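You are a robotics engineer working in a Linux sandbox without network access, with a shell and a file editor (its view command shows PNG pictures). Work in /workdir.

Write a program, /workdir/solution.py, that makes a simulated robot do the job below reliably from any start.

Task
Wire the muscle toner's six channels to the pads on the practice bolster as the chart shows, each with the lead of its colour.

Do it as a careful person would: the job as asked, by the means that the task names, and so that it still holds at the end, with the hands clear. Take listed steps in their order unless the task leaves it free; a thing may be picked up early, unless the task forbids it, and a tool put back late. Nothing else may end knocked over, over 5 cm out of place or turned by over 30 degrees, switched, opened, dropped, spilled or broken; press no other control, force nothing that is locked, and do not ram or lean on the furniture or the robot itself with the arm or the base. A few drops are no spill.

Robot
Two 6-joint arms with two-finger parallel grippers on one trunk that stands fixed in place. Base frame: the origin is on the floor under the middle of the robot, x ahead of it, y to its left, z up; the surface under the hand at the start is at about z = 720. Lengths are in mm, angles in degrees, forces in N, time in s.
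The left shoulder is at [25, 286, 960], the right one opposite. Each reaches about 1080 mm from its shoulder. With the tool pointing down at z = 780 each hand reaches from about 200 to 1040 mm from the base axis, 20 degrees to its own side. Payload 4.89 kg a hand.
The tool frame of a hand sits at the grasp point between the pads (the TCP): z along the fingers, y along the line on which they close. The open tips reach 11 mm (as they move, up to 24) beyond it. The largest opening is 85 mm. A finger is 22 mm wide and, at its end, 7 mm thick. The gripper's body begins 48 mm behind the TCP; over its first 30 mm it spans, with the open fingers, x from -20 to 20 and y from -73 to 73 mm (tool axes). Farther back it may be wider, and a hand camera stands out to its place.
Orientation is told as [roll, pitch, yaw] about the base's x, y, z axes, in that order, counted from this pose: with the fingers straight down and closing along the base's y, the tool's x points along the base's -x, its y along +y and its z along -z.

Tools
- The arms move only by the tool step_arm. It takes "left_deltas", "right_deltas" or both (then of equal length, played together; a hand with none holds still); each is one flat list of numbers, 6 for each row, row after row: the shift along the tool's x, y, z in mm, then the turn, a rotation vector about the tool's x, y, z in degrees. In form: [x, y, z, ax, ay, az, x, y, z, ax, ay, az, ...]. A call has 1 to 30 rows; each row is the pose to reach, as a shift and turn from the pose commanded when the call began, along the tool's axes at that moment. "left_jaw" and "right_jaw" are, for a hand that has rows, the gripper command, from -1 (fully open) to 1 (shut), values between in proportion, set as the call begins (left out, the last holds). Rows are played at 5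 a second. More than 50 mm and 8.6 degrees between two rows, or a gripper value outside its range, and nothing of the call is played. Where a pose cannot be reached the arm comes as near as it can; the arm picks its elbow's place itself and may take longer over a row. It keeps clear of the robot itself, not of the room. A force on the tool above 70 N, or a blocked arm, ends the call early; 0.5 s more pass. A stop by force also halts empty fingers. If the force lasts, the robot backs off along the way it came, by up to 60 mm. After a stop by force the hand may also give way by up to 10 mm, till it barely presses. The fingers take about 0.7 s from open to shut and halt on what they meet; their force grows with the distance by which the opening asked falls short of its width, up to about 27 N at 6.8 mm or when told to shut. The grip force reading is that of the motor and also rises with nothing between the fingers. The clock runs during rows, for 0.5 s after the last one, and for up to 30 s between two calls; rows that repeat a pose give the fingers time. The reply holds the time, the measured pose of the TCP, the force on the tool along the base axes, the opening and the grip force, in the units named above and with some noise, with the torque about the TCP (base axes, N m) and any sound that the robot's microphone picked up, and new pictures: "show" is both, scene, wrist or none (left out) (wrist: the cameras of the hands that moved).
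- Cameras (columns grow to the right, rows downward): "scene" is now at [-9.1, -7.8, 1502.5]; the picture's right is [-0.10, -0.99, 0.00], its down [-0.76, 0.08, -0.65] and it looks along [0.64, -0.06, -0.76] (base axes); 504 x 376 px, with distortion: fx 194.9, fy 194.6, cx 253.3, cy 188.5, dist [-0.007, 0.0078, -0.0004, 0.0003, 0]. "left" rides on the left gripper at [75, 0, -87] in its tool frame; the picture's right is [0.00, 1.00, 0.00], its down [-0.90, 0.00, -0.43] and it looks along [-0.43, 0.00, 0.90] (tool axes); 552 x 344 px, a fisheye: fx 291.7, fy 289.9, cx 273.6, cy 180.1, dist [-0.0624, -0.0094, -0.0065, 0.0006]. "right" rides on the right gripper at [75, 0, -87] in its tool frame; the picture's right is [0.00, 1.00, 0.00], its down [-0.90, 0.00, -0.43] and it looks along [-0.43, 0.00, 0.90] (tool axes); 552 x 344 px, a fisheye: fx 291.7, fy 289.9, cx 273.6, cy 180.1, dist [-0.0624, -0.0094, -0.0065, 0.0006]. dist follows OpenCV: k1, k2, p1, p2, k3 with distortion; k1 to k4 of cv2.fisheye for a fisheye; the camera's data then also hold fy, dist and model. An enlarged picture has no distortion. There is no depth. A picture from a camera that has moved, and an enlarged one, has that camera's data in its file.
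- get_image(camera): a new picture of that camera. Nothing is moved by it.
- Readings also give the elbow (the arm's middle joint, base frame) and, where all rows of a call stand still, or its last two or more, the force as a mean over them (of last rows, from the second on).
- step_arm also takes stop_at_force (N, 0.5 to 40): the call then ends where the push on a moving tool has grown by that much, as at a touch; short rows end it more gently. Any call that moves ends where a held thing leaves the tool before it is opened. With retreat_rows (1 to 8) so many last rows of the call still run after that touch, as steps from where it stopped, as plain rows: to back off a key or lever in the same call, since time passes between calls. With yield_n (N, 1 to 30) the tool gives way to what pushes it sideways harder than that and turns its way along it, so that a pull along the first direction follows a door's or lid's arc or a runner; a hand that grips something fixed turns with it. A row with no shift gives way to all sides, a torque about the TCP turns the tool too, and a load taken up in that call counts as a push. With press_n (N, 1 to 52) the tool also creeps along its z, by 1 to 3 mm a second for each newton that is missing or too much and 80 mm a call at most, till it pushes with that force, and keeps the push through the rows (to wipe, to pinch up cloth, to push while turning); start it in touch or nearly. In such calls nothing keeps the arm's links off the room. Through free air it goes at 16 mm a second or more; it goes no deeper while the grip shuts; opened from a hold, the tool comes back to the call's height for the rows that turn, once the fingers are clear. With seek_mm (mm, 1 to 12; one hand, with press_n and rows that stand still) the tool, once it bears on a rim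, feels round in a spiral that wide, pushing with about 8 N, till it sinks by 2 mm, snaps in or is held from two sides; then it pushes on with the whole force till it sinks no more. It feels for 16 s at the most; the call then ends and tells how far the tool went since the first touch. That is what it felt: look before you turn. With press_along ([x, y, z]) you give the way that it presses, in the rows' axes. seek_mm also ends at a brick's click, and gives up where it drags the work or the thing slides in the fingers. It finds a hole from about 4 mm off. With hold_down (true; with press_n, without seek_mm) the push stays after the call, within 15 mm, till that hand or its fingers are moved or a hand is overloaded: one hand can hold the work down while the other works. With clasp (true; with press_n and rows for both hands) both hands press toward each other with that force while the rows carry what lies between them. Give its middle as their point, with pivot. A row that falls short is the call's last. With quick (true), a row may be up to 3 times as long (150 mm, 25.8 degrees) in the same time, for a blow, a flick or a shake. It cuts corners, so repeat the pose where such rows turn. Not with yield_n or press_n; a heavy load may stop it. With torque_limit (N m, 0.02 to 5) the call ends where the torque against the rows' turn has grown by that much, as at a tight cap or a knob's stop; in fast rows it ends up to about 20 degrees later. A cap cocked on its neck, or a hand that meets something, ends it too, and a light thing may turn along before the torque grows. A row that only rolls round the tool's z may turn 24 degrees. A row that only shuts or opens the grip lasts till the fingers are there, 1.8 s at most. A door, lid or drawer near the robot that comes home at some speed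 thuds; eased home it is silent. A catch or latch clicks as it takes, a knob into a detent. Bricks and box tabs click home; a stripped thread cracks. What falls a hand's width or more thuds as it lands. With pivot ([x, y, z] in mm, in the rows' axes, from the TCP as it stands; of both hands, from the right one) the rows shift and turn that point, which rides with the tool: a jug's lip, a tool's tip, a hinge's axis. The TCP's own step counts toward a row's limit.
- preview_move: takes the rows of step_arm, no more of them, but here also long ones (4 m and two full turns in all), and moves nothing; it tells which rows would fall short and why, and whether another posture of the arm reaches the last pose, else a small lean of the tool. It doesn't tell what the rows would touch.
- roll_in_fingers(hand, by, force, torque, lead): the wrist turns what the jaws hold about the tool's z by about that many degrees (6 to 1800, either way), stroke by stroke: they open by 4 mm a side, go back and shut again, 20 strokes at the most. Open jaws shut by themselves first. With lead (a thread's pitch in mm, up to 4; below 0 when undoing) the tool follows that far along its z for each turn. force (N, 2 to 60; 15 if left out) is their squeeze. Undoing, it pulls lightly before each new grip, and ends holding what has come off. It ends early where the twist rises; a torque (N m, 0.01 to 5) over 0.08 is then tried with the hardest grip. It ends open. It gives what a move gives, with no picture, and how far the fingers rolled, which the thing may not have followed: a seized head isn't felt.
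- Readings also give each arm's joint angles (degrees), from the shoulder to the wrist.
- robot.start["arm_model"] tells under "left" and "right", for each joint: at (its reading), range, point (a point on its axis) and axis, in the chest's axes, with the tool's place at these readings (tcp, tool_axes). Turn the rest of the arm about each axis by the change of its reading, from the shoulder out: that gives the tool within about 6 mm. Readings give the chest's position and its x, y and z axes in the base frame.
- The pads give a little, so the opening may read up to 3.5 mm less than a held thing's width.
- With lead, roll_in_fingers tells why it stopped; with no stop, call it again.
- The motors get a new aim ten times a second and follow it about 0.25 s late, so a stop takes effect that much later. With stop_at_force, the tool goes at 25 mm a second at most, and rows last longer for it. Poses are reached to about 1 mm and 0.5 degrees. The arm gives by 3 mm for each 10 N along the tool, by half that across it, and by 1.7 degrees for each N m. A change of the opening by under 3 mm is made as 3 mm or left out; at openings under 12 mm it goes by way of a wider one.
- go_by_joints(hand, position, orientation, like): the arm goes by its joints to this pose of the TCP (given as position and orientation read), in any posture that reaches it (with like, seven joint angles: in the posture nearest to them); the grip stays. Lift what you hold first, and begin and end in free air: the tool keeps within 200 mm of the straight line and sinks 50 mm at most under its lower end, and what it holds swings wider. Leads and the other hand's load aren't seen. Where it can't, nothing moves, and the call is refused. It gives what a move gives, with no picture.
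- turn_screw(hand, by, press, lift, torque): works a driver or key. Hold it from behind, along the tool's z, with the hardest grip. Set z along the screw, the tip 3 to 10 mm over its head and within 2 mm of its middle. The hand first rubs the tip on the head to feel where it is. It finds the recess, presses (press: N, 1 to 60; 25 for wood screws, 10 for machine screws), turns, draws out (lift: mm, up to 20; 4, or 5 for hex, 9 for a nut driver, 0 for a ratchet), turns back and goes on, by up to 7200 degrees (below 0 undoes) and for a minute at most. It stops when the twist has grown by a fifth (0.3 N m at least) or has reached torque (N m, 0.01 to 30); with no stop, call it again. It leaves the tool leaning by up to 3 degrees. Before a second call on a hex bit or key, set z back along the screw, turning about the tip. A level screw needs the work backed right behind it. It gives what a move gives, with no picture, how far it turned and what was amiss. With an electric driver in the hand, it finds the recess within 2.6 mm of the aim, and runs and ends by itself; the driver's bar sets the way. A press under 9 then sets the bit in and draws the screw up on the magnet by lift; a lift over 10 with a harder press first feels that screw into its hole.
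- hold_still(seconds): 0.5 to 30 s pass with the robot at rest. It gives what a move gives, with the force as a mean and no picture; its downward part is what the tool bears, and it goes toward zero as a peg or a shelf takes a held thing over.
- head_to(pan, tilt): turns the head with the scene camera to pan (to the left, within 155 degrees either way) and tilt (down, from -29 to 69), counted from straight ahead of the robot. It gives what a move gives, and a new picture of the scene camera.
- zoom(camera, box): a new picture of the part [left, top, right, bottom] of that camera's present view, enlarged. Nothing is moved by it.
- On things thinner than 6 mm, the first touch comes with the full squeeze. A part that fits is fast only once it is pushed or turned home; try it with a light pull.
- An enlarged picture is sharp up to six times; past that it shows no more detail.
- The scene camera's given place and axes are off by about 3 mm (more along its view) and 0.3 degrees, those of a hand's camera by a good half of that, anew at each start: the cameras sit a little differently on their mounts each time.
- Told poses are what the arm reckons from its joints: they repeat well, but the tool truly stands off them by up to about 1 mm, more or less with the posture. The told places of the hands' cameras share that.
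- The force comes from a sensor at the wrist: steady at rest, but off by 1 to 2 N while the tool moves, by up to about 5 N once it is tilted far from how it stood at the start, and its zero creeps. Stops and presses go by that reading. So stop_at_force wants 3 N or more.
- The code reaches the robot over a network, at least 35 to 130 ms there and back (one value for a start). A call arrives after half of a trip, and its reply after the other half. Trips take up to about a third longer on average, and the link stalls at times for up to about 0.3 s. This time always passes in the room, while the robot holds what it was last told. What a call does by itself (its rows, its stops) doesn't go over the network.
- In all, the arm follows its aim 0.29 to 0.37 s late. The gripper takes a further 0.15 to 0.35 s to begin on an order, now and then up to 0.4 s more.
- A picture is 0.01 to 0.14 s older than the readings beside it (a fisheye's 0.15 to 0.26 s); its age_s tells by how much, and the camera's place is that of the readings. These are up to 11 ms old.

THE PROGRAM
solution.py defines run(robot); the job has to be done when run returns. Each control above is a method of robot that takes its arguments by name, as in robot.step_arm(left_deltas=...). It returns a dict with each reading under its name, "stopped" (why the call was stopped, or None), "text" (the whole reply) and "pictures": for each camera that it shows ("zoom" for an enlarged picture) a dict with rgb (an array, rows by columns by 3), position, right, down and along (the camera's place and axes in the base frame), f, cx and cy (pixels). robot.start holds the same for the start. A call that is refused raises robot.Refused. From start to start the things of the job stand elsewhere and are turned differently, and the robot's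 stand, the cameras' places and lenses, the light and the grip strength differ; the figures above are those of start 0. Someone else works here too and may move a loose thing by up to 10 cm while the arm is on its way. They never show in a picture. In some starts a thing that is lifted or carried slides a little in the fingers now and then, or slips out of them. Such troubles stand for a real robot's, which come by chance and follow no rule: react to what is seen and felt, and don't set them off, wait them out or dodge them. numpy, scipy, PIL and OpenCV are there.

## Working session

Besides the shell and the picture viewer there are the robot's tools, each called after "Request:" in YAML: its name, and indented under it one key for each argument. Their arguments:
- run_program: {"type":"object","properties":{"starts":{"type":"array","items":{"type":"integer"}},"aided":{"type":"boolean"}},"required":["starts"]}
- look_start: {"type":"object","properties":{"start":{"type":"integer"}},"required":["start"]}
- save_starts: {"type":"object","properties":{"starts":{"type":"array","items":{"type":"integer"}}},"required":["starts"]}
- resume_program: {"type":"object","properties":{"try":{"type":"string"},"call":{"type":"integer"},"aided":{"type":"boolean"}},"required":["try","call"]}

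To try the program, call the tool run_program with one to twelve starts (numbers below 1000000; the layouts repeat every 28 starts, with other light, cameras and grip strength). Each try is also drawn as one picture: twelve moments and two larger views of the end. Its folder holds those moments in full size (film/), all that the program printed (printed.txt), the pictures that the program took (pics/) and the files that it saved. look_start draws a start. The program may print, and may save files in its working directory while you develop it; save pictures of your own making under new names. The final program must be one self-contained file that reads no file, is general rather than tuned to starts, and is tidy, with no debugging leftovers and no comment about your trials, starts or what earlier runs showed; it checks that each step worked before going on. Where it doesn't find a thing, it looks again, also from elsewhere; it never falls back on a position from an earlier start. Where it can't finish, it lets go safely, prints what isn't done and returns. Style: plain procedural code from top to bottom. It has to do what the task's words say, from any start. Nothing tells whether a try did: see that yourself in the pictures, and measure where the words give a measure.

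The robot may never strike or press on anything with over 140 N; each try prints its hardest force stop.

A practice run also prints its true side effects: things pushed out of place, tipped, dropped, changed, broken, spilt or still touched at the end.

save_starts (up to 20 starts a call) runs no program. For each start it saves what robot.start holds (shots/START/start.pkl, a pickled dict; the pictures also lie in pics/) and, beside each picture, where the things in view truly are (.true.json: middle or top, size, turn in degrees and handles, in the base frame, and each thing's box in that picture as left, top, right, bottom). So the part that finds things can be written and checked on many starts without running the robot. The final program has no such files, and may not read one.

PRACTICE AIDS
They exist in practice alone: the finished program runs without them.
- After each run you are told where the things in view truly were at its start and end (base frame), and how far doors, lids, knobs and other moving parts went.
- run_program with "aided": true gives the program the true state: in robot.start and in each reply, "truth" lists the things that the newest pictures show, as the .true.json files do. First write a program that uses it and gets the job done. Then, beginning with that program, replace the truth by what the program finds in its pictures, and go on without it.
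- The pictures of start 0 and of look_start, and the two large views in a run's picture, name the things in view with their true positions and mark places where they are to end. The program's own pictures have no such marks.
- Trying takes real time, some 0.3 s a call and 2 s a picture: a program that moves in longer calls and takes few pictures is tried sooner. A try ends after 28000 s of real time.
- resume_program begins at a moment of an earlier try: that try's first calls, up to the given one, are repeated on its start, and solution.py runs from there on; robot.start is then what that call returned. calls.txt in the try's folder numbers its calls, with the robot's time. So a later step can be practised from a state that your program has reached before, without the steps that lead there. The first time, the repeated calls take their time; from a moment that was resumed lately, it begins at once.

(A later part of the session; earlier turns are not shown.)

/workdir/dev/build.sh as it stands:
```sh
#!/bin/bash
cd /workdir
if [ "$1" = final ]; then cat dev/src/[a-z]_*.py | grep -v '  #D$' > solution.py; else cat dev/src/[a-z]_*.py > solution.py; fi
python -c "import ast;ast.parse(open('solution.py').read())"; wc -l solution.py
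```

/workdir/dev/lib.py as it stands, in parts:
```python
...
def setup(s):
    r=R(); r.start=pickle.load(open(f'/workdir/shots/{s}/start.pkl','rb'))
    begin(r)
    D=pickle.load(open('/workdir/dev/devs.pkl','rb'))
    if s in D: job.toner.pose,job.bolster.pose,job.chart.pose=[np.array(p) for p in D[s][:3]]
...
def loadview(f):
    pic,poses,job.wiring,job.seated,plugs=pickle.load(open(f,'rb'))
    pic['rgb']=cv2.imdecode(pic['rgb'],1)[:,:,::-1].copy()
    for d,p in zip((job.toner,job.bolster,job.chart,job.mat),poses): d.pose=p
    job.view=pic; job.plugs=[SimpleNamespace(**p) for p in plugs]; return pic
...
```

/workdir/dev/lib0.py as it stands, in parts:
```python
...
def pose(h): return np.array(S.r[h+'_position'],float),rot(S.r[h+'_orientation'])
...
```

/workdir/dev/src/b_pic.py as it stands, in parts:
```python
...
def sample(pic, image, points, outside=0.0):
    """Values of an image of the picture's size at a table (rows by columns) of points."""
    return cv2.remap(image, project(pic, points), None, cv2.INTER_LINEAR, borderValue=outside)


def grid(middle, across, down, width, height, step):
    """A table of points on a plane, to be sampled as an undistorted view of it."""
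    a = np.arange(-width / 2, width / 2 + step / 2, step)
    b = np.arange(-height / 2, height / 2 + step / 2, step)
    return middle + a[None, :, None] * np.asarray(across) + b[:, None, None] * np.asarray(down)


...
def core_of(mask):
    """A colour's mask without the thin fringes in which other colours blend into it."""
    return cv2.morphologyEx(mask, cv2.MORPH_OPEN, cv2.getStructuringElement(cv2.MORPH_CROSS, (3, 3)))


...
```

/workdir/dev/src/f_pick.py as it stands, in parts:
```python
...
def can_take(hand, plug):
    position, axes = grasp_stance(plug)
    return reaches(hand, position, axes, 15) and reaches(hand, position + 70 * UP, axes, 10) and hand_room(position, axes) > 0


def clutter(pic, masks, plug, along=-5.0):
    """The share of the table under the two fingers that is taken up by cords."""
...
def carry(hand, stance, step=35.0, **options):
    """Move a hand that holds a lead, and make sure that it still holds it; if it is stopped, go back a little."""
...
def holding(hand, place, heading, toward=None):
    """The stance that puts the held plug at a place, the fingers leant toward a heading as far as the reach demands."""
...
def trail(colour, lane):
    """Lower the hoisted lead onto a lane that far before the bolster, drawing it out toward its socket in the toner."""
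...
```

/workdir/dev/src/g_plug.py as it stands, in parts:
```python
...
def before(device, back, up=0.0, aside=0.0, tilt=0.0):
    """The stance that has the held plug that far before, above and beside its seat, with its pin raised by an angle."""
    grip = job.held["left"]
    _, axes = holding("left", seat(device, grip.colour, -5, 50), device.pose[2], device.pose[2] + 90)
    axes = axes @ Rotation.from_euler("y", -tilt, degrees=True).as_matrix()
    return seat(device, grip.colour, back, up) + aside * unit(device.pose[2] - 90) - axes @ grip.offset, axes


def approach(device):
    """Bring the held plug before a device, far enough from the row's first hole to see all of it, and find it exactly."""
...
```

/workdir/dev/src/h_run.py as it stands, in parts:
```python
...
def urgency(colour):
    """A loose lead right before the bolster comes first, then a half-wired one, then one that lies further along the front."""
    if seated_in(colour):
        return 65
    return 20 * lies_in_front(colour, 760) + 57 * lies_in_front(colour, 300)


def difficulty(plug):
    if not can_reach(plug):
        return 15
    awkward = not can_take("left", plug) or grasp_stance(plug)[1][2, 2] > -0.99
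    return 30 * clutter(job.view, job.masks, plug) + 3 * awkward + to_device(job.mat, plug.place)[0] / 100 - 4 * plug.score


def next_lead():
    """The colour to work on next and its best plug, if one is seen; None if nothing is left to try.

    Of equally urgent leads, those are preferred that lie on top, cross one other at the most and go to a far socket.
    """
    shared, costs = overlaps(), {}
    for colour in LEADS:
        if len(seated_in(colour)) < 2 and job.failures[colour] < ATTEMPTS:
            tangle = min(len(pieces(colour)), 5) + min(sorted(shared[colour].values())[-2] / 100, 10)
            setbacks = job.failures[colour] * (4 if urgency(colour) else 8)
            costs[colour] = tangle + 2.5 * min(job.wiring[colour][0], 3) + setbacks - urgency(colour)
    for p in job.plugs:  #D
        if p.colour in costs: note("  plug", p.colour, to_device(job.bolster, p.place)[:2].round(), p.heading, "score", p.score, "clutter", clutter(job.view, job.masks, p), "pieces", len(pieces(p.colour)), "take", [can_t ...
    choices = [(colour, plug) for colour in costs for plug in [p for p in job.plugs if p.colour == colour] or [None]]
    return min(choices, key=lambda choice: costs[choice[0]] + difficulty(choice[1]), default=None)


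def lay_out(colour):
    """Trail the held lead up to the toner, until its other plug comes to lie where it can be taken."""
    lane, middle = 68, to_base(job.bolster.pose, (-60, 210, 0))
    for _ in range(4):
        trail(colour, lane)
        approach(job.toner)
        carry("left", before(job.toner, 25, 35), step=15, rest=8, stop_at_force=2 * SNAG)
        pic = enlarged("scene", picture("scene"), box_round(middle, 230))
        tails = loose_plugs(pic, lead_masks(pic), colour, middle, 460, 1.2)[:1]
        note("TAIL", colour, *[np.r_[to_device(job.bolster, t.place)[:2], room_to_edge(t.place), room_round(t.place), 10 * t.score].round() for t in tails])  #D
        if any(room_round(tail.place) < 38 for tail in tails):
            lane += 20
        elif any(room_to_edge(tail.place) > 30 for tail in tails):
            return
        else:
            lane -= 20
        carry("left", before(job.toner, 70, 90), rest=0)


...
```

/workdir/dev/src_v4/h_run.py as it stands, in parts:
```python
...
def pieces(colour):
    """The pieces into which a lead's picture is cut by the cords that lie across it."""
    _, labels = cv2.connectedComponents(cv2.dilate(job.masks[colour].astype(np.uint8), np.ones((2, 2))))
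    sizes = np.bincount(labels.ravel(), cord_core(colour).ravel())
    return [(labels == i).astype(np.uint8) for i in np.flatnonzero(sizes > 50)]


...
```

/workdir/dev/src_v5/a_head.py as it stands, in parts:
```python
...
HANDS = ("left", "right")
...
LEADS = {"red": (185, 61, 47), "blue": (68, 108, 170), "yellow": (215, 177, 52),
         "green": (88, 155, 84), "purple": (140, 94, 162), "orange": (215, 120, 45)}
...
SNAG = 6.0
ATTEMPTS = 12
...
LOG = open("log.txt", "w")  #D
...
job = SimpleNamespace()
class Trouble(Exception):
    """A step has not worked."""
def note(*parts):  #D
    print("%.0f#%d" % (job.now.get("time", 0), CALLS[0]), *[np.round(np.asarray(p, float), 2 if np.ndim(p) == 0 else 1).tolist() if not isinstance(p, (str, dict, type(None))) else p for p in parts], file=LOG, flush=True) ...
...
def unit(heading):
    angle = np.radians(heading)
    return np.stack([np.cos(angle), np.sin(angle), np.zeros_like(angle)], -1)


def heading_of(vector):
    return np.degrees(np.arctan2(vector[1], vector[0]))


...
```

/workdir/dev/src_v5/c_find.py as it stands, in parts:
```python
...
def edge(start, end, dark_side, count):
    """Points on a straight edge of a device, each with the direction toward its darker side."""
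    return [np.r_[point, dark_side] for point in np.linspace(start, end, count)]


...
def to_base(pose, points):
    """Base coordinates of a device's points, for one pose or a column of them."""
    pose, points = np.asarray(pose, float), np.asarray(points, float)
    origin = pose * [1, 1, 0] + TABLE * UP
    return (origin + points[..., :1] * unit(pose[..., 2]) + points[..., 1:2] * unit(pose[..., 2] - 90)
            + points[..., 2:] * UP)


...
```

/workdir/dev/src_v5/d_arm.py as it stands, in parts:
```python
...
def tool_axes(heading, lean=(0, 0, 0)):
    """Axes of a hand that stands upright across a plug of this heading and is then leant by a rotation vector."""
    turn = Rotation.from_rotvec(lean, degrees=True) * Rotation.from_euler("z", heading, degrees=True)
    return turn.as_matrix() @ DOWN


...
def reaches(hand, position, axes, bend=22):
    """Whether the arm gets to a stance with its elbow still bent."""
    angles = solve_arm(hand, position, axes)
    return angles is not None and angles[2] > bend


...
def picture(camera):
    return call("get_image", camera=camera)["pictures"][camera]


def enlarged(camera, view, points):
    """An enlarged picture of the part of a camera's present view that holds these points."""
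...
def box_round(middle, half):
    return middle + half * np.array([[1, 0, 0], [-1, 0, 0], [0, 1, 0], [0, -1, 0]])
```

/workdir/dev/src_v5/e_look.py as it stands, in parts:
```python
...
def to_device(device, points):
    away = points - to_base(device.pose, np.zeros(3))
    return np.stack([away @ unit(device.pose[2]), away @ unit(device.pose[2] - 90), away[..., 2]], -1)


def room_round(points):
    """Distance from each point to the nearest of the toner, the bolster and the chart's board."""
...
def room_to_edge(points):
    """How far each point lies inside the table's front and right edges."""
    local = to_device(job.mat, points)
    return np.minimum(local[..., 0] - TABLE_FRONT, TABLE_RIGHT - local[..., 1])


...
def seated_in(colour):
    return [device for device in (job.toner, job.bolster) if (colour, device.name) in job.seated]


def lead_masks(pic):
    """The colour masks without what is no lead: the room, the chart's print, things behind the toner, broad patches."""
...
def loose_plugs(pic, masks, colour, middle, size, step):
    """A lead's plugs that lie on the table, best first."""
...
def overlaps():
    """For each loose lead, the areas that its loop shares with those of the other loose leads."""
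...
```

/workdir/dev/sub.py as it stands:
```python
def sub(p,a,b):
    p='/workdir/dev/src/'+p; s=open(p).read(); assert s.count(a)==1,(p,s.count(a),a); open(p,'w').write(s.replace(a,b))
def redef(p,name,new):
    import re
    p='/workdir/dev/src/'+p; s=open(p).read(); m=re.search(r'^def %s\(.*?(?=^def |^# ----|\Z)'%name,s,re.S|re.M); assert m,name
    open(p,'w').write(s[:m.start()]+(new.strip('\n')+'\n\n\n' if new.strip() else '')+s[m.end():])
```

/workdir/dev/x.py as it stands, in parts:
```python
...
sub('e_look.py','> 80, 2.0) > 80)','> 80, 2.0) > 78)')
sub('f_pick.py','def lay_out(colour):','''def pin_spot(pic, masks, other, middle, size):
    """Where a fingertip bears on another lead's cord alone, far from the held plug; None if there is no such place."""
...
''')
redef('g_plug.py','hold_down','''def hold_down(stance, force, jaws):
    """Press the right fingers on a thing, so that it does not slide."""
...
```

View /workdir/v/a.png

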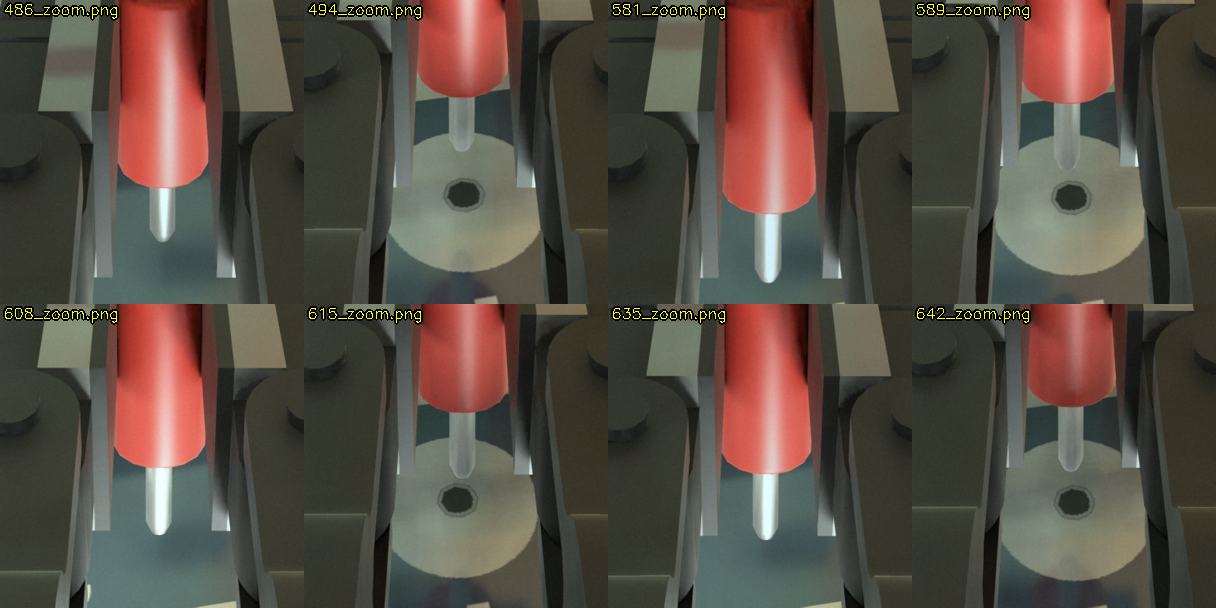

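```bash
cd /workdir; python - <<'P'
import sys; sys.path.insert(0,'dev')
from sub import *
redef('h_run.py','lay_out','''def lay_out(colour):
    """Trail the held lead up to the toner, until its other plug comes to lie between the bolster and the table's edge."""
    lane, middle = 72, to_base(job.bolster.pose, (-40, 170, 0))
    by_the_pads = to_base(job.bolster.pose, grid(np.array([20, 130, 0]), (0, 1, 0), (1, 0, 0), 200, 160, 2.0))
    for change in (25, 15, 10, 0):
        trail(colour, lane)
        approach(job.toner)
        carry("left", before(job.toner, 25, 35), step=15, rest=8, stop_at_force=2 * SNAG)
        pic = enlarged("scene", picture("scene"), box_round(middle, 260))
        masks = lead_masks(pic)
        tails = loose_plugs(pic, masks, colour, middle, 500, 1.2)[:1]
        note("TAIL", colour, *[np.r_[to_device(job.bolster, t.place)[:2], room_to_edge(t.place), room_round(t.place), 10 * t.score].round() for t in tails], sample(pic, core_of(masks[colour]), by_the_pads).sum())  #D
        if not change or any(room_round(tail.place) > 33 and room_to_edge(tail.place) > 18 for tail in tails):
            return
        lane += change if sample(pic, core_of(masks[colour]), by_the_pads).sum() > 20 else -change
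        carry("left", before(job.toner, 70, 90), rest=0)
''')
redef('h_run.py','next_lead','''def next_lead():
    """The colour to work on next and its best plug, if one is seen; None if nothing is left to try.

    Of equally urgent leads, those are preferred that lie on top and cross one other at the most.
    The last pads wait for the first sockets, whose leads end just before those pads when they are laid out.
    """
    shared, costs = overlaps(), {}
    colours = [colour for colour in LEADS if len(seated_in(colour)) < 2 and job.failures[colour] < ATTEMPTS]
    for colour in colours:
        tangle = min(len(pieces(colour)), 5) + min(sorted(shared[colour].values())[-2] / 100, 10)
        hindrance = sum(5 * max(job.wiring[colour][1] - job.wiring[other][0] - 2, 0) for other in colours if other != colour)
        costs[colour] = tangle + hindrance + job.failures[colour] * (4 if urgency(colour) else 8) - urgency(colour)
    for p in job.plugs:  #D
        if p.colour in costs: note("  plug", p.colour, to_device(job.bolster, p.place)[:2].round(), p.heading, "score", p.score, "clutter", clutter(job.view, job.masks, p), "pieces", len(pieces(p.colour)), "take", [can_take(h, p) for h in HANDS], "cost", costs[p.colour], difficulty(p))  #D
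    choices = [(colour, plug) for colour in colours for plug in [p for p in job.plugs if p.colour == colour] or [None]]
    return min(choices, key=lambda choice: costs[choice[0]] + difficulty(choice[1]), default=None)
''')
redef('f_pick.py','holding','''def holding(hand, place, heading, toward=None, tilt=0.0):
    """The stance that puts the held plug at a place, the fingers leant toward a heading as far as the reach demands."""
    if toward is None:
        toward = heading_of(place - job.arms[hand].point[0])
    for lean in range(0, 81, 5):
        axes = tool_axes(heading, lean * unit(toward - 90)) @ Rotation.from_euler("y", -tilt, degrees=True).as_matrix()
        if reaches(hand, place - axes @ job.held[hand].offset, axes):
            return place - axes @ job.held[hand].offset, axes
    raise Trouble(f"the {hand} hand cannot reach a place")
''')
sub('g_plug.py','''device.pose[2], device.pose[2] + 90)
    axes = axes @ Rotation.from_euler("y", -tilt, degrees=True).as_matrix()
''','''device.pose[2], device.pose[2] + 90, tilt)
''')
P
cat > dev/t_order.py <<'P'
exec(open('dev/lib.py').read())
import io
seen=set()
for r in sorted(glob.glob('runs/0[34]*_start*'),reverse=True):
    s=int(r.split('start')[1]); v=sorted(glob.glob(r+'/view_0[0-4]*.pkl'))
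    if s in seen or not v: continue
    seen.add(s); setup(s); pic=loadview(v[0]); job.masks=lead_masks(pic); LOG=io.StringIO()
    O=overlaps(); order=[]
    for _ in range(6):
        c,p=next_lead(); left=[o for o in LEADS if job.failures[o]<ATTEMPTS and o!=c]
        order.append('%s(d%.0f p%d u%d%s)'%(c,difficulty(p),len(pieces(c)),urgency(c),''.join(' %s%d'%(o[0],O[c][o]) for o in left if O[c][o]>40))); job.failures[c]=ATTEMPTS
        job.masks[c]=job.masks[c]*0
    print(s,*order,flush=True)
P
python dev/t_order.py
```

```text
7 green(d-2 p1 u0) blue(d-1 p2 u0 o1120) red(d-2 p2 u0 p204 o336) yellow(d0 p1 u0 p4352) purple(d-0 p3 u0) orange(d1 p3 u0)
16 red(d-2 p2 u0 y44) green(d-1 p2 u0 b4240) orange(d-0 p2 u0) blue(d-1 p3 u0) yellow(d1 p2 u0 p2852) purple(d-0 p3 u0)
2 green(d-2 p1 u0) blue(d-1 p1 u0 o4168) red(d-1 p2 u0 p8180) yellow(d-0 p1 u0 p120) purple(d-1 p3 u0) orange(d-0 p5 u0)
8 green(d-2 p3 u0 b5924 o44) blue(d-1 p2 u0 o876) red(d-1 p4 u0 y412 p4616) yellow(d0 p1 u0) purple(d-1 p3 u0 o2932) orange(d-0 p6 u0)
17 green(d-2 p1 u0) red(d-1 p1 u0 o244) orange(d-0 p2 u0) blue(d3 p1 u0) yellow(d-0 p2 u0 p1188) purple(d-1 p2 u0)
19 green(d-0 p1 u0 o252) blue(d-2 p1 u0 r6184 p756 o5828) orange(d-1 p3 u0 r332) red(d-0 p7 u0 p1024) yellow(d-1 p1 u0) purple(d-1 p1 u0)
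14 green(d-2 p1 u20 b1752) red(d-1 p3 u0 o1764) blue(d-1 p3 u0) yellow(d-1 p1 u0) purple(d-1 p1 u0) orange(d2 p1 u0)
12 green(d-2 p1 u20 r64 b2804 o2352) red(d-0 p3 u0 o2352) blue(d-1 p6 u0 o1228) yellow(d-0 p2 u0) purple(d-1 p2 u0) orange(d0 p4 u0)
18 red(d-1 p1 u0 p120 o236) blue(d-1 p3 u0 g3964) green(d-1 p3 u0 o1464) yellow(d-0 p2 u0 p2036) purple(d-1 p1 u0) orange(d-1 p4 u0)
15 blue(d-1 p5 u0 g2292 o972) green(d-1 p6 u0 o5608) orange(d-1 p2 u0 r3180) red(d0 p4 u0 p2828) yellow(d-1 p1 u0) purple(d-1 p3 u0)
13 green(d-2 p1 u0 b116) red(d-1 p1 u0) blue(d-1 p2 u0 o656) yellow(d-0 p1 u0) purple(d-1 p1 u0) orange(d-1 p4 u0)
11 blue(d-1 p1 u0 g2640) green(d-1 p4 u0) red(d5 p1 u0 o1796) orange(d-2 p3 u0 p400) yellow(d-0 p2 u0 p424) purple(d-1 p2 u0)
```

```bash
cd /workdir; dev/build.sh; python -m pyflakes solution.py 2>/dev/null; df -h . | tail -1
```

```text
1488 solution.py
/dev/vda        252G  3.3G   78G   5% /
```

Request:
run_program:
  starts: [35,44,45,47,28,38]

```text
start 35: the program ran to its end; ended at 1568 s after 725 calls; force stops 0; side effects: none; picture: runs/048_start35/film.png
truly, at the start (base frame, mm): red toner lead middle [679.0, -149.0, 722.0]; red toner plug middle [558.0, 11.0, 726.0], turned 35.0 degrees; red toner plug middle [576.0, -50.0, 726.0], turned 35.0 degrees; blue toner lead middle [690.0, -282.0, 723.0]; blue toner plug middle [565.0, -133.0, 726.0], turned 36.0 degrees; blue toner plug middle [582.0, -182.0, 726.0], turned 44.0 degrees; yellow toner lead middle [811.0, -188.0, 724.0]; yellow toner plug middle [682.0, -24.0, 726.0], turned 43.0 degrees; yellow toner plug middle [727.0, -91.0, 726.0], turned 25.0 degrees; green toner lead middle [598.0, -263.0, 722.0]; green toner plug middle [493.0,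 -91.0, 726.0], turned 34.0 degrees; green toner plug middle [509.0, -152.0, 726.0], turned 34.0 degrees; purple toner lead middle [765.0, -173.0, 722.0]; purple toner plug middle [619.0, -37.0, 726.0], turned 41.0 degrees; purple toner plug middle [649.0, -88.0, 726.0], turned 50.0 degrees; orange toner lead middle [755.0, -293.0, 723.0]
truly, at the end (base frame, mm): red toner lead middle [825.0, 392.0, 734.0]; red toner plug middle [748.0, 211.0, 776.0], turned -134.0 degrees; blue toner lead middle [843.0, 406.0, 746.0]; blue toner plug middle [1000.0, 448.0, 756.0], turned -136.0 degrees; blue toner plug middle [813.0, 276.0, 776.0], turned -134.0 degrees; yellow toner lead middle [717.0, 357.0, 735.0]; yellow toner plug middle [969.0, 418.0, 756.0], turned -136.0 degrees; yellow toner plug middle [684.0, 145.0, 776.0], turned -134.0 degrees; green toner lead middle [779.0, 344.0, 736.0]; green toner plug middle [938.0, 388.0, 756.0], turned -136.0 degrees; green toner plug middle [780.0, 244.0, 776.0], turned -134.0 degrees; purple toner lead middle [673.0, 326.0, 740.0]; purple toner plug middle [908.0, 357.0, 756.0], turned -136.0 degrees; purple toner plug middle [651.0, 113.0, 776.0], turned -135.0 degrees; orange toner lead middle [715.0, 285.0, 736.0]; orange toner plug middle [876.0, 328.0, 756.0], turned -136.0 degrees
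Setback: the left hand was held up on its way.
Setback: the right hand cannot reach a place.
All six channels are wired as the chart shows.

start 44: the program ran to its end; ended at 1431 s after 640 calls; force stops 3, the hardest at 70 N; side effects: none; picture: runs/048_start44/film.png
truly, at the start (base frame, mm): red toner lead middle [700.0, 17.0, 722.0]; red toner plug middle [503.0, 58.0, 726.0], turned 81.0 degrees; red toner plug middle [559.0, 27.0, 726.0], turned 81.0 degrees; blue toner lead middle [648.0, -248.0, 723.0]; blue toner plug middle [519.0, -92.0, 726.0], turned 44.0 degrees; blue toner plug middle [549.0, -150.0, 726.0], turned 45.0 degrees; yellow toner lead middle [799.0, -153.0, 723.0]; yellow toner plug middle [664.0, -3.0, 726.0], turned 44.0 degrees; yellow toner plug middle [691.0, -63.0, 726.0], turned 41.0 degrees; green toner lead middle [621.0, -260.0, 723.0]; green toner plug middle [466.0, -139.0, 726.0], turned 57.0 degrees; green toner plug middle [495.0, -186.0, 726.0], turned 54.0 degrees; purple toner lead middle [811.0, -207.0, 723.0]; purple toner plug middle [652.0, -76.0, 726.0], turned 53.0 degrees; purple toner plug middle [697.0, -136.0, 726.0], turned 38.0 degrees; orange toner lead middle [732.0, -241.0, 722.0]
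truly, at the end (base frame, mm): red toner lead middle [787.0, 426.0, 734.0]; red toner plug middle [699.0, 260.0, 776.0], turned -136.0 degrees; blue toner lead middle [762.0, 490.0, 728.0]; blue toner plug middle [767.0, 323.0, 776.0], turned 44.0 degrees; yellow toner lead middle [698.0, 401.0, 738.0]; yellow toner plug middle [633.0, 196.0, 776.0], turned -136.0 degrees; green toner lead middle [760.0, 383.0, 745.0]; green toner plug middle [925.0, 393.0, 756.0], turned -133.0 degrees; green toner plug middle [733.0, 291.0, 776.0], turned -134.0 degrees; purple toner lead middle [655.0, 369.0, 743.0]; purple toner plug middle [896.0, 361.0, 756.0], turned -133.0 degrees; purple toner plug middle [600.0, 164.0, 776.0], turned -137.0 degrees; orange toner lead middle [710.0, 297.0, 776.0]; orange toner plug middle [867.0, 329.0, 756.0], turned -133.0 degrees; orange toner plug middle [667.0, 227.0, 776.0], turned -136.0 degrees; practice bolster middle [719.0, 206.0, 754.0], turned -136.0 degrees
truly, parts that move: reception desk till top drawer slides from 0 (shut) to 368 (open) mm: 0 at the start, 0 to 0 on the way, 0 at the end
All six channels are wired as the chart shows.

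start 45: the program ran to its end; ended at 1362 s after 625 calls; force stops 1, the hardest at 70 N; side effects: none; picture: runs/048_start45/film.png
truly, at the start (base frame, mm): red toner lead middle [752.0, -369.0, 722.0]; red toner plug middle [617.0, -220.0, 726.0], turned 45.0 degrees; red toner plug middle [645.0, -277.0, 726.0], turned 45.0 degrees; blue toner lead middle [724.0, -469.0, 722.0]; blue toner plug middle [587.0, -321.0, 726.0], turned 46.0 degrees; blue toner plug middle [615.0, -379.0, 726.0], turned 45.0 degrees; yellow toner lead middle [817.0, -321.0, 723.0]; yellow toner plug middle [682.0, -168.0, 726.0], turned 46.0 degrees; yellow toner plug middle [712.0, -229.0, 726.0], turned 51.0 degrees; green toner lead middle [546.0, -378.0, 719.0]; green toner plug middle [513.0, -180.0, 726.0], turned 11.0 degrees; green toner plug middle [504.0, -243.0, 726.0], turned 11.0 degrees; purple toner lead middle [783.0, -333.0, 723.0]; purple toner plug middle [646.0, -190.0, 726.0], turned 47.0 degrees; purple toner plug middle [670.0, -242.0, 726.0], turned 48.0 degrees; orange toner lead middle [723.0, -399.0, 722.0]
truly, at the end (base frame, mm): red toner lead middle [797.0, 290.0, 734.0]; red toner plug middle [706.0, 112.0, 776.0], turned -137.0 degrees; blue toner lead middle [808.0, 287.0, 745.0]; blue toner plug middle [773.0, 175.0, 776.0], turned -136.0 degrees; yellow toner lead middle [716.0, 262.0, 735.0]; yellow toner plug middle [640.0, 48.0, 776.0], turned -136.0 degrees; green toner lead middle [753.0, 236.0, 735.0]; green toner plug middle [740.0, 143.0, 776.0], turned -137.0 degrees; purple toner lead middle [657.0, 218.0, 733.0]; purple toner plug middle [906.0, 241.0, 756.0], turned -136.0 degrees; purple toner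 plug middle [606.0, 17.0, 776.0], turned -136.0 degrees; orange toner lead middle [723.0, 149.0, 772.0]; orange toner plug middle [875.0, 211.0, 756.0], turned -137.0 degrees; orange toner plug middle [673.0, 80.0, 776.0], turned -136.0 degrees
All six channels are wired as the chart shows.

start 47: the program ran to its end; ended at 1488 s after 691 calls; force stops 4, the hardest at 86 N; side effects: none; picture: runs/048_start47/film.png
truly, at the start (base frame, mm): red toner lead middle [722.0, -262.0, 722.0]; red toner plug middle [577.0, -122.0, 726.0], turned 49.0 degrees; red toner plug middle [609.0, -177.0, 726.0], turned 49.0 degrees; blue toner lead middle [622.0, -207.0, 725.0]; blue toner plug middle [449.0, -116.0, 726.0], turned 65.0 degrees; blue toner plug middle [494.0, -161.0, 726.0], turned 64.0 degrees; yellow toner lead middle [790.0, -214.0, 722.0]; yellow toner plug middle [652.0, -63.0, 726.0], turned 45.0 degrees; yellow toner plug middle [691.0, -118.0, 726.0], turned 41.0 degrees; green toner lead middle [686.0, -350.0, 722.0]; green toner plug middle [527.0, -234.0, 726.0], turned 55.0 degrees; green toner plug middle [559.0, -281.0, 726.0], turned 58.0 degrees; purple toner lead middle [729.0, -216.0, 725.0]; purple toner plug middle [589.0, -77.0, 726.0], turned -124.0 degrees; purple toner plug middle [613.0, -132.0, 726.0], turned -126.0 degrees; orange toner lead middle [691.0, -292.0, 723.0]
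truly, at the end (base frame, mm): red toner lead middle [754.0, 430.0, 731.0]; red toner plug middle [685.0, 204.0, 776.0], turned -135.0 degrees; red toner plug middle [997.0, 467.0, 756.0], turned -136.0 degrees; blue toner lead middle [791.0, 365.0, 747.0]; blue toner plug middle [750.0, 270.0, 776.0], turned -134.0 degrees; yellow toner lead middle [706.0, 343.0, 751.0]; yellow toner plug middle [621.0, 138.0, 776.0], turned -134.0 degrees; green toner lead middle [731.0, 403.0, 723.0]; green toner plug middle [904.0, 378.0, 756.0], turned -137.0 degrees; green toner plug middle [718.0, 237.0, 776.0], turned 45.0 degrees; purple toner lead middle [634.0, 315.0, 728.0]; purple toner plug middle [873.0, 348.0, 756.0], turned 44.0 degrees; purple toner plug middle [589.0, 105.0, 776.0], turned 45.0 degrees; orange toner lead middle [662.0, 302.0, 736.0]; orange toner plug middle [842.0, 318.0, 756.0], turned -136.0 degrees; orange toner plug middle [653.0, 171.0, 776.0], turned -134.0 degrees
Setback: a hand was held up on its way.
Setback: the red lead did not come between the fingers.
All six channels are wired as the chart shows.

start 28: the program ran to its end; ended at 1496 s after 661 calls; force stops 0; side effects: none; picture: runs/048_start28/film.png
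truly, at the start (base frame, mm): red toner lead middle [550.0, -215.0, 724.0]; red toner plug middle [521.0, -16.0, 726.0], turned 12.0 degrees; red toner plug middle [512.0, -80.0, 726.0], turned 12.0 degrees; blue toner lead middle [614.0, -268.0, 723.0]; blue toner plug middle [473.0, -125.0, 726.0], turned 58.0 degrees; blue toner plug middle [512.0, -176.0, 726.0], turned 58.0 degrees; yellow toner lead middle [786.0, -203.0, 723.0]; yellow toner plug middle [643.0, -57.0, 726.0], turned 48.0 degrees; yellow toner plug middle [679.0, -118.0, 726.0], turned 44.0 degrees; green toner lead middle [546.0, -282.0, 723.0]; green toner plug middle [406.0, -143.0, 726.0], turned 45.0 degrees; green toner plug middle [430.0, -193.0, 726.0], turned 45.0 degrees; purple toner lead middle [727.0, -191.0, 723.0]; purple toner plug middle [579.0, -56.0, 726.0], turned 49.0 degrees; purple toner plug middle [609.0, -109.0, 726.0], turned 50.0 degrees; orange toner lead middle [720.0, -325.0, 722.0]
truly, at the end (base frame, mm): red toner lead middle [809.0, 366.0, 741.0]; red toner plug middle [720.0, 171.0, 776.0], turned -138.0 degrees; blue toner lead middle [835.0, 364.0, 733.0]; blue toner plug middle [993.0, 416.0, 756.0], turned -139.0 degrees; blue toner plug middle [789.0, 231.0, 776.0], turned -138.0 degrees; yellow toner lead middle [729.0, 331.0, 739.0]; yellow toner plug middle [960.0, 388.0, 756.0], turned -139.0 degrees; yellow toner plug middle [651.0, 109.0, 776.0], turned -138.0 degrees; green toner lead middle [749.0, 376.0, 733.0]; green toner plug middle [929.0, 358.0, 756.0], turned -139.0 degrees; green toner plug middle [755.0, 200.0, 776.0], turned 42.0 degrees; purple toner lead middle [672.0, 296.0, 737.0]; purple toner plug middle [896.0, 330.0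, 756.0], turned -139.0 degrees; purple toner plug middle [617.0, 79.0, 776.0], turned -138.0 degrees; orange toner lead middle [704.0, 263.0, 734.0]; orange toner plug middle [864.0, 302.0, 756.0], turned -139.0 degrees
Setback: the right hand could not keep its push.
All six channels are wired as the chart shows.

start 38: the program ran to its end; ended at 1352 s after 612 calls; force stops 0; side effects: none; picture: runs/048_start38/film.png
truly, at the start (base frame, mm): red toner lead middle [706.0, -314.0, 722.0]; red toner plug middle [563.0, -173.0, 726.0], turned 58.0 degrees; red toner plug middle [602.0, -223.0, 726.0], turned 58.0 degrees; blue toner lead middle [656.0, -385.0, 722.0]; blue toner plug middle [527.0, -231.0, 726.0], turned 43.0 degrees; blue toner plug middle [552.0, -289.0, 726.0], turned 43.0 degrees; yellow toner lead middle [806.0, -276.0, 722.0]; yellow toner plug middle [657.0, -140.0, 726.0], turned 50.0 degrees; yellow toner plug middle [689.0, -195.0, 726.0], turned 50.0 degrees; green toner lead middle [545.0, -296.0, 722.0]; green toner plug middle [487.0, -105.0, 726.0], turned 17.0 degrees; green toner plug middle [484.0, -169.0, 726.0], turned 17.0 degrees; purple toner lead middle [747.0, -304.0, 722.0]; purple toner plug middle [612.0, -155.0, 726.0], turned 45.0 degrees; purple toner plug middle [639.0, -212.0, 726.0], turned 45.0 degrees; orange toner lead middle [687.0, -364.0, 722.0]
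truly, at the end (base frame, mm): red toner lead middle [807.0, 293.0, 743.0]; red toner plug middle [715.0, 105.0, 776.0], turned -135.0 degrees; blue toner lead middle [802.0, 273.0, 739.0]; blue toner plug middle [779.0, 170.0, 776.0], turned -133.0 degrees; yellow toner lead middle [710.0, 257.0, 740.0]; yellow toner plug middle [961.0, 305.0, 756.0], turned -135.0 degrees; yellow toner plug middle [649.0, 40.0, 776.0], turned -134.0 degrees; green toner lead middle [757.0, 239.0, 734.0]; green toner plug middle [930.0, 275.0, 756.0], turned -135.0 degrees; green toner plug middle [747.0, 137.0, 776.0], turned -135.0 degrees; purple toner lead middle [659.0, 221.0, 741.0]; purple toner plug middle [900.0, 245.0, 756.0], turned -135.0 degrees; purple toner plug middle [616.0, 8.0, 776.0], turned -135.0 degrees; orange toner lead middle [695.0, 160.0, 764.0]; orange toner plug middle [869.0, 215.0, 756.0], turned -135.0 degrees; orange toner plug middle [680.0, 74.0, 777.0], turned -135.0 degrees
All six channels are wired as the chart shows.
```

```bash
cd /workdir; for s in 35 44 45 47 28 38; do echo "== $s"; grep "TROUBLE\|TAIL\|PIN\|TAP\|AGAIN\|DRAW\|SEARCH" runs/048_start$s/log.txt | cut -c1-130; done
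```

```text
== 35
22#8 DRAW 18.0 22.0
51#20 DRAW 0.0 4.0
83#37 PIN red None
138#49 TAIL green [-82.0, 245.0, 106.0, 110.0, 9.0] 0.0
308#142 PIN orange purple:176 orange:264 [489.3, 327.0, 6.0]
316#145 PIN at [-1.0, -7.0, 0.0]
384#162 TAIL red [-95.0, 143.0, 93.0, 79.0, 8.0] 0.0
562#261 PIN orange orange:1196 [488.5, 319.2, 6.0]
570#264 PIN at [-2.5, -10.0, 0.0]
642#281 TAIL blue [-101.0, 181.0, 87.0, 88.0, 8.0] 0.0
809#367 PIN red None
867#379 TAIL orange [-77.0, 326.0, 111.0, 180.0, 9.0] 0.0
1026#464 PIN purple purple:4324 [408.6, 214.4, 6.0]
1036#467 PIN at [0.5, -7.0, 0.0]
1055#473 TROUBLE work_on the left hand was held up on its way
1113#501 PIN yellow yellow:1656 [411.8, 142.3, 6.0]
1113#501 TROUBLE work_on the right hand cannot reach a place
1152#525 PIN purple purple:2804 [365.5, 227.8, 6.0]
1160#528 PIN at [-2.5, -16.0, 0.0]
1230#545 TAIL yellow [-90.0, 231.0, 97.0, 105.0, 9.0] 0.0
1382#630 PIN red None
1439#642 TAIL purple [-82.0, 309.0, 105.0, 166.0, 9.0] 3.29
1480#672 TAP 1.0 [0.8, 0.1, -0.7] heard: snap
== 44
21#8 DRAW 14.0 18.0
49#20 DRAW 0.0 4.0
78#37 PIN yellow yellow:48 [491.5, 168.7, 6.0]
86#40 PIN at [-4.0, -19.0, 0.0]
155#58 TAIL red [-78.0, 143.0, 88.0, 62.0, 8.0] 0.0
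310#140 PIN blue blue:4168 [274.3, 355.5, 6.0]
318#143 PIN at [5.0, -5.5, 0.0]
391#161 TAIL green [-75.0, 240.0, 88.0, 102.0, 9.0] 0.0
543#241 PIN red None
602#254 TAIL blue [-74.0, 177.0, 91.0, 61.0, 9.0] 0.0
753#338 PIN red None
812#350 TAIL orange [-75.0, 332.0, 85.0, 185.0, 9.0] 158.57
1009#448 PIN purple purple:2692 [543.5, 180.3, 6.0]
1015#450 PIN at [-5.5, -8.5, 0.0]
1088#467 TAIL yellow [-80.0, 230.0, 83.0, 98.0, 9.0] 5.16
1239#554 PIN red None
1300#567 TAIL purple [-74.0, 315.0, 87.0, 168.0, 9.0] 160.82
== 45
44#22 PIN red None
99#34 TAIL green [-59.0, 226.0, 63.0, 81.0, 9.0] 91.95
252#120 PIN orange purple:48 orange:256 [510.4, 309.9, 6.0]
260#123 PIN at [2.0, -14.5, 0.0]
334#140 TAIL red [-63.0, 117.0, 62.0, 47.0, 8.0] 59.27
483#221 PIN red None
542#234 TAIL orange [-55.0, 333.0, 63.0, 180.0, 9.0] 202.57
708#328 PIN red None
771#341 TAIL blue [-73.0, 160.0, 51.0, 57.0, 9.0] 0.0
933#426 PIN purple purple:1216 [498.7, 236.3, 6.0]
941#429 PIN at [6.5, -10.0, 0.0]
1015#446 TAIL yellow [-69.0, 206.0, 53.0, 73.0, 8.0] 5.61
1175#535 PIN red None
1235#548 TAIL purple [-56.0, 316.0, 63.0, 164.0, 9.0] 239.55
== 47
44#22 PIN orange orange:244 [729.4, 427.7, 6.0]
51#23 TROUBLE work_on a hand was held up on its way
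100#49 PIN blue red:32 blue:768 orange:252 [351.2, 283.6, 6.0]
108#52 PIN at [-1.0, 2.0, 0.0]
175#69 TAIL green [-103.0, 172.0, 48.0, 88.0, 9.0] 0.0
329#152 PIN red red:6076 purple:508 orange:5588 [477.3, 269.0, 6.0]
337#155 PIN at [-1.0, -10.0, 0.0]
406#173 TAIL blue [-93.0, 181.0, 58.0, 80.0, 8.0] 0.0
579#261 PIN red red:1056 [473.9, 263.5, 6.0]
587#264 PIN at [0.5, -4.0, 0.0]
659#282 TAIL orange [-76.0, 323.0, 75.0, 176.0, 9.0] 0.0
808#367 TROUBLE work_on the red lead did not come between the fingers
843#388 PIN purple purple:632 [432.5, 234.8, 6.0]
851#391 PIN at [8.0, -8.5, 0.0]
928#409 TAIL red [-83.0, 124.0, 68.0, 67.0, 9.0] 0.0
1095#505 PIN red None
1154#517 TAIL yellow [-90.0, 200.0, 61.0, 86.0, 8.0] 0.0
1302#604 PIN red None
1359#616 TAIL purple [-77.0, 251.0, 74.0, 113.0, 9.0] 0.0
== 28
21#8 DRAW 0.0 4.0
54#25 PIN red red:1072 [289.6, 429.9, 6.0]
62#28 PIN at [-4.0, -2.5, 0.0]
133#46 TAIL blue [-104.0, 152.0, 83.0, 88.0, 9.0] 0.0
312#133 PIN red red:1816 [287.0, 435.5, 6.0]
320#136 PIN at [-2.5, 2.0, 0.0]
331#141 TROUBLE work_on the right hand could not keep its push
388#170 PIN green green:3612 [282.5, 333.3, 6.0]
396#173 PIN at [-4.0, -8.5, 0.0]
466#190 TAIL red [-98.0, 123.0, 91.0, 82.0, 8.0] 0.0
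628#273 PIN green green:36 None
688#285 TAIL orange [-88.0, 314.0, 88.0, 173.0, 9.0] 0.0
846#368 PIN purple purple:2396 [309.3, 213.2, 6.0]
854#371 PIN at [-4.0, -7.0, 0.0]
926#388 TAIL yellow [-114.0, 178.0, 71.0, 100.0, 8.0] 0.0
1078#475 PIN red None
1135#487 TAIL purple [-99.0, 280.0, 80.0, 149.0, 9.0] 0.0
1291#570 PIN red None
1348#582 TAIL green [-129.0, 181.0, 57.0, 115.0, 8.0] 0.0
== 38
43#22 PIN blue blue:232 [435.3, 370.2, 6.0]
51#25 PIN at [3.5, -4.0, 0.0]
116#42 TAIL green [-87.0, 219.0, 98.0, 94.0, 9.0] 0.0
272#122 PIN orange orange:208 [445.2, 322.9, 6.0]
280#125 PIN at None
345#139 TAIL blue [-92.0, 179.0, 94.0, 79.0, 9.0] 0.0
503#215 PIN orange purple:28 orange:104 [445.6, 330.2, 6.0]
511#218 PIN at None
578#233 TAIL red [-99.0, 121.0, 87.0, 83.0, 8.0] 0.0
730#320 PIN red None
789#332 TAIL yellow [-92.0, 216.0, 93.0, 96.0, 8.0] 0.0
936#411 PIN red None
994#423 TAIL purple [-79.0, 294.0, 106.0, 151.0, 9.0] 62.24
1144#509 PIN red None
1201#521 TAIL orange [-83.0, 334.0, 102.0, 190.0, 9.0] 106.94
```

```bash
cd /workdir; for s in 35 47 28; do echo "== $s"; grep -B7 -A6 "TROUBLE" runs/048_start$s/log.txt | cut -c1-210; done; grep -h "stopped in" runs/048_start*/log.txt | sed 's/.*stopped in row [0-9]*//' | cut -c1-70 | sort | uniq -c
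```

```text
== 35
1038#468   move right [880.0, -261.0, 762.0] off [-0.3, -0.2, 0.7] [0.0, 0.0, 45.0] F [1.3, 0.8, -0.3] w 0.0 j7 -43.4 
1039#469   shift right [-0.0, -0.0, -28.0] at [879.7, -260.6, 746.7] F [-0.2, 0.6, 2.0] w 0.0 stopped in row 6 (right hand): the force on the tool changed by as much as was asked; the commanded pose now l
1039#469 touch [-0.3, -0.0, -0.3]
1041#470   shift right [0.0, 0.0, 0.0] at [879.7, -260.6, 746.4] F [-3.1, 0.2, 11.6] w 0.0 
1046#471   move left [684.0, -28.0, 859.0] off [0.3, 0.5, -0.3] [0.0, -0.0, 132.0] F [0.8, 0.2, -1.1] w 12.0 j7 157.7 
1053#472   move left [682.0, -27.0, 1190.0] off [-0.0, -1.9, -167.0] [-0.0, 2.0, 132.0] F [2.6, -2.5, -2.9] w 12.0 j7 157.7 stopped in row 6 (left hand): the force on the tool changed by as much as was asked; t
1055#473   shift left [0.2, 0.2, -20.0] at [682.4, -28.2, 1003.5] F [0.7, -0.2, -1.0] w 12.0 
1055#473 TROUBLE work_on the left hand was held up on its way
1056#475   shift right [-0.0, -0.0, 100.0] at [879.6, -260.6, 840.3] F [0.8, 0.6, -1.0] w 0.0 
1062#476   move right [400.0, -560.0, 980.0] off [0.6, -2.0, -0.1] [-0.0, 0.0, -160.0] F [0.8, 1.3, -0.4] w 0.0 j7 115.9 
1073#477   move left [603.0, -105.0, 784.0] off [1.2, 0.2, -0.7] [-0.0, -0.0, 43.0] F [1.0, 0.8, 0.6] w 12.0 j7 77.2 
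1074#478   move left [603.0, -105.0, 761.0] off [-0.7, 0.1, -0.3] [0.0, 0.0, 43.0] F [1.5, 1.0, -0.5] w 12.0 j7 77.2 
1076#479   shift left [-0.0, -0.0, -20.0] at [602.1, -104.9, 744.8] F [1.0, 0.4, 0.4] w 12.0 stopped in row 4 (left hand): the force on the tool changed by as much as was asked; the commanded pose now li
1078#480   shift left [0.0, 0.0, 0.0] at [602.1, -104.8, 744.8] F [0.9, 0.3, -0.1] w 24.0 
--
1106#497   shift left [0.0, 0.0, 0.0] at [621.2, -41.5, 750.1] F [0.6, -0.4, -0.3] w 16.1 
1108#498   shift left [-0.0, -0.0, -12.1] at [621.4, -41.3, 744.0] F [0.6, -0.3, 0.7] w 16.1 stopped in row 4 (left hand): the force on the tool changed by as much as was asked; the commanded pose now li
1109#499   shift left [0.0, 0.0, 1.5] at [621.3, -41.4, 744.8] F [0.3, -0.1, -0.6] w 16.1 
1111#500   shift left [0.0, 0.0, 0.0] at [621.4, -41.4, 744.8] F [0.2, -0.1, -0.5] w 12.0 
1111#500 PICK left purple along -5.0 raised 0.0 width 12.0 offset [-5.2, 0.0, 18.8]
1113#501   move left [621.0, -41.0, 775.0] off [-0.1, 0.0, 0.6] [-0.0, -0.0, 132.0] F [0.7, 0.4, -1.3] w 12.0 j7 160.9 
1113#501 PIN yellow yellow:1656 [411.8, 142.3, 6.0]
1113#501 TROUBLE work_on the right hand cannot reach a place
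1116#503   move left [615.0, -39.0, 784.0] off [0.1, 0.0, 0.4] [-0.0, 0.0, 44.0] F [1.4, -0.3, -1.2] w 12.4 j7 72.4 
1118#504   move left [615.0, -39.0, 761.0] off [-0.3, 0.5, -0.8] [0.0, 0.0, 44.0] F [0.2, 0.0, -0.5] w 12.4 j7 72.4 
1119#505   shift left [-0.0, -0.0, -20.0] at [614.4, -38.0, 751.3] F [0.8, 0.4, -0.6] w 12.4 stopped in row 4 (left hand): the force on the tool changed by as much as was asked; the commanded pose now li
1121#506   shift left [0.0, 0.0, 0.0] at [614.3, -38.1, 751.4] F [0.9, 0.7, -0.9] w 24.0 
1122#507   shift left [0.1, 0.1, 85.0] at [614.2, -38.2, 836.5] F [0.5, 0.5, -0.8] w 24.0 
1124#508   shift left [0.1, 0.1, 100.0] at [613.8, -38.1, 936.5] F [0.6, 0.2, -1.3] w 24.0 
== 47
40#19   shift left [-0.0, -0.0, -11.6] at [533.3, -237.8, 744.5] F [0.7, 0.0, 1.8] w 15.9 stopped in row 4 (left hand): the force on the tool changed by as much as was asked; the commanded pose now li
40#20   shift left [0.0, 0.0, 1.5] at [533.3, -237.7, 745.4] F [0.4, -0.4, 1.3] w 15.9 
43#21   shift left [0.0, 0.0, 0.0] at [533.4, -237.7, 745.4] F [0.4, -0.6, 1.4] w 12.4 
43#21 PICK left green along -5.0 raised 0.5 width 12.4 offset [-5.4, -0.0, 18.9]
44#22   move left [533.0, -238.0, 775.0] off [0.1, 0.2, 0.2] [0.0, 0.0, 144.0] F [0.3, 0.3, 0.5] w 12.4 j7 -171.2 
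44#22 PIN orange orange:244 [729.4, 427.7, 6.0]
51#23   move right [928.0, -607.0, 859.0] off [-53.9, -12.4, 8.9] [0.0, 4.0, 32.0] F [-9.3, -4.9, 2.8] w 22.8 j7 -53.9 stopped in row 26 (right hand): the force on the tool passed its limit at 86 N (the reading
51#23 TROUBLE work_on a hand was held up on its way
56#25   move right [400.0, -560.0, 980.0] off [0.9, 4.3, -6.7] [-0.0, 1.0, -161.0] F [0.6, 0.1, 0.1] w 21.2 j7 116.7 
64#27   move left [518.0, -84.0, 784.0] off [0.9, 0.3, 0.5] [0.0, -0.0, 44.0] F [0.7, 0.3, 0.5] w 12.4 j7 80.2 
65#28   move left [518.0, -84.0, 761.0] off [-0.4, -0.7, 0.4] [-0.0, -0.0, 44.0] F [0.6, 0.0, 1.3] w 12.0 j7 80.1 
67#29   shift left [-0.0, -0.0, -20.0] at [518.3, -84.6, 744.7] F [0.3, 0.4, 1.1] w 12.0 stopped in row 4 (left hand): the force on the tool changed by as much as was asked; the commanded pose now li
69#30   shift left [0.0, 0.0, 0.0] at [518.3, -84.6, 744.7] F [-0.1, 0.5, 0.6] w 24.0 
70#31   shift left [-0.3, 0.1, 85.0] at [517.7, -83.7, 830.1] F [0.2, 0.3, 0.4] w 24.0 
--
801#362   move left [585.0, -126.0, 764.0] off [0.3, -0.1, -0.1] [-0.0, -0.0, 136.0] F [0.7, -0.1, 0.7] w 20.8 j7 172.0 
802#363   move left [585.0, -126.0, 750.0] off [0.2, 0.0, 2.6] [-0.0, -0.0, 136.0] F [0.2, -0.8, 1.6] w 20.8 j7 172.0 stopped in row 3 (left hand): the force on the tool changed by as much as was asked; the com
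804#364   shift left [0.0, 0.0, 0.0] at [585.1, -125.5, 752.3] F [0.4, -0.9, 1.6] w 15.9 
805#365   shift left [-0.0, -0.0, -14.3] at [585.2, -125.6, 752.1] F [0.0, -0.4, 1.9] w 15.9 stopped in row 2 (left hand): the force on the tool changed by as much as was asked; the commanded pose now li
806#366   shift left [0.0, 0.0, 1.5] at [585.3, -125.4, 752.9] F [-0.1, -0.6, 1.4] w 15.9 
808#367   shift left [0.0, 0.0, 0.0] at [585.6, -125.4, 756.1] F [0.0, -0.1, 6.2] w 0.0 
808#367 PICK left red along -5.0 raised 8.1 width 0.0 offset [-5.5, 0.0, 24.0]
808#367 TROUBLE work_on the red lead did not come between the fingers
810#369   shift left [0.0, 0.0, 0.0] at [585.6, -125.3, 756.3] F [-0.7, -0.5, 0.0] w 24.0 
812#370   shift left [0.1, 0.5, 85.0] at [585.1, -125.7, 838.5] F [0.3, -0.3, 0.8] w 24.0 
813#371   shift left [0.1, 0.6, 100.0] at [585.4, -124.9, 938.2] F [0.6, -0.3, 0.5] w 24.0 
818#372   move left [430.0, 440.0, 980.0] off [-1.9, -0.6, 2.8] [0.0, 0.0, -45.0] F [0.5, -0.3, 0.6] w 24.0 j7 -69.2 
818#378 fit toner [929.4, 387.8, -46.1] by [0.0, -0.3, 0.0] score 0.42
818#378 fit bolster [677.0, 180.0, -44.5] by [0.0, 0.0, 0.0] score 0.62
== 28
320#136 PIN at [-2.5, 2.0, 0.0]
323#137   move right [575.0, -351.0, 762.0] off [-0.1, 0.5, 0.0] [0.0, -0.0, 45.0] F [0.3, -0.1, -0.4] w 0.0 j7 -52.3 
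324#138   shift right [-0.0, -0.0, -28.0] at [575.4, -350.4, 747.7] F [0.1, 0.1, 2.1] w 0.0 stopped in row 6 (right hand): the force on the tool changed by as much as was asked; the commanded pose now l
324#138 touch [0.2, 0.4, 0.7]
326#139   shift right [0.0, 0.0, 0.0] at [575.3, -350.4, 747.6] F [0.4, 0.3, 3.6] w 0.0 
329#140   shift right [0.0, 0.0, 0.0] at [575.1, -350.3, 747.7] F [1.9, -0.2, 0.5] w 0.0 
331#141   shift right [0.0, 0.0, 0.0] at [574.6, -350.1, 747.5] F [1.1, -0.8, 1.0] w 0.0 
331#141 TROUBLE work_on the right hand could not keep its push
332#143   shift right [-0.2, -0.2, 100.0] at [574.7, -350.6, 844.0] F [0.3, 0.8, 0.1] w 0.0 
338#144   move right [400.0, -560.0, 980.0] off [0.7, 0.9, 1.4] [-0.0, -0.0, -160.0] F [0.6, 1.1, -0.4] w 0.0 j7 116.8 
346#146   move left [433.0, -117.0, 785.0] off [0.6, 0.2, 0.0] [-0.0, 0.0, 41.0] F [0.2, 0.6, -0.1] w 12.5 j7 84.7 
348#147   move left [433.0, -117.0, 762.0] off [-0.7, 0.7, -0.4] [0.0, 0.0, 41.0] F [0.7, 0.5, 0.4] w 12.5 j7 84.7 
349#148   shift left [-0.0, -0.0, -20.0] at [432.0, -116.3, 749.0] F [-0.6, 1.0, 2.5] w 12.5 stopped in row 4 (left hand): the force on the tool changed by as much as was asked; the commanded pose now li
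351#149   shift left [0.0, 0.0, 0.0] at [432.0, -116.2, 748.1] F [0.5, 0.3, 0.2] w 23.7 
     10  (left hand): it sank and bea
      6  (left hand): it sank and bears again, or 
     56  (left hand): it sank and bears again, or i
     72  (left hand): it sank and bears again, or is held from two sides; the 
     85  (left hand): the force on the tool changed by as much as was asked; t
     89  (right hand): the force on the tool changed by as much as was asked; 
      7  (right hand): the force on the tool passed its limit at 70 N (the rea
      1  (right hand): the force on the tool passed its limit at 86 N (the rea
```

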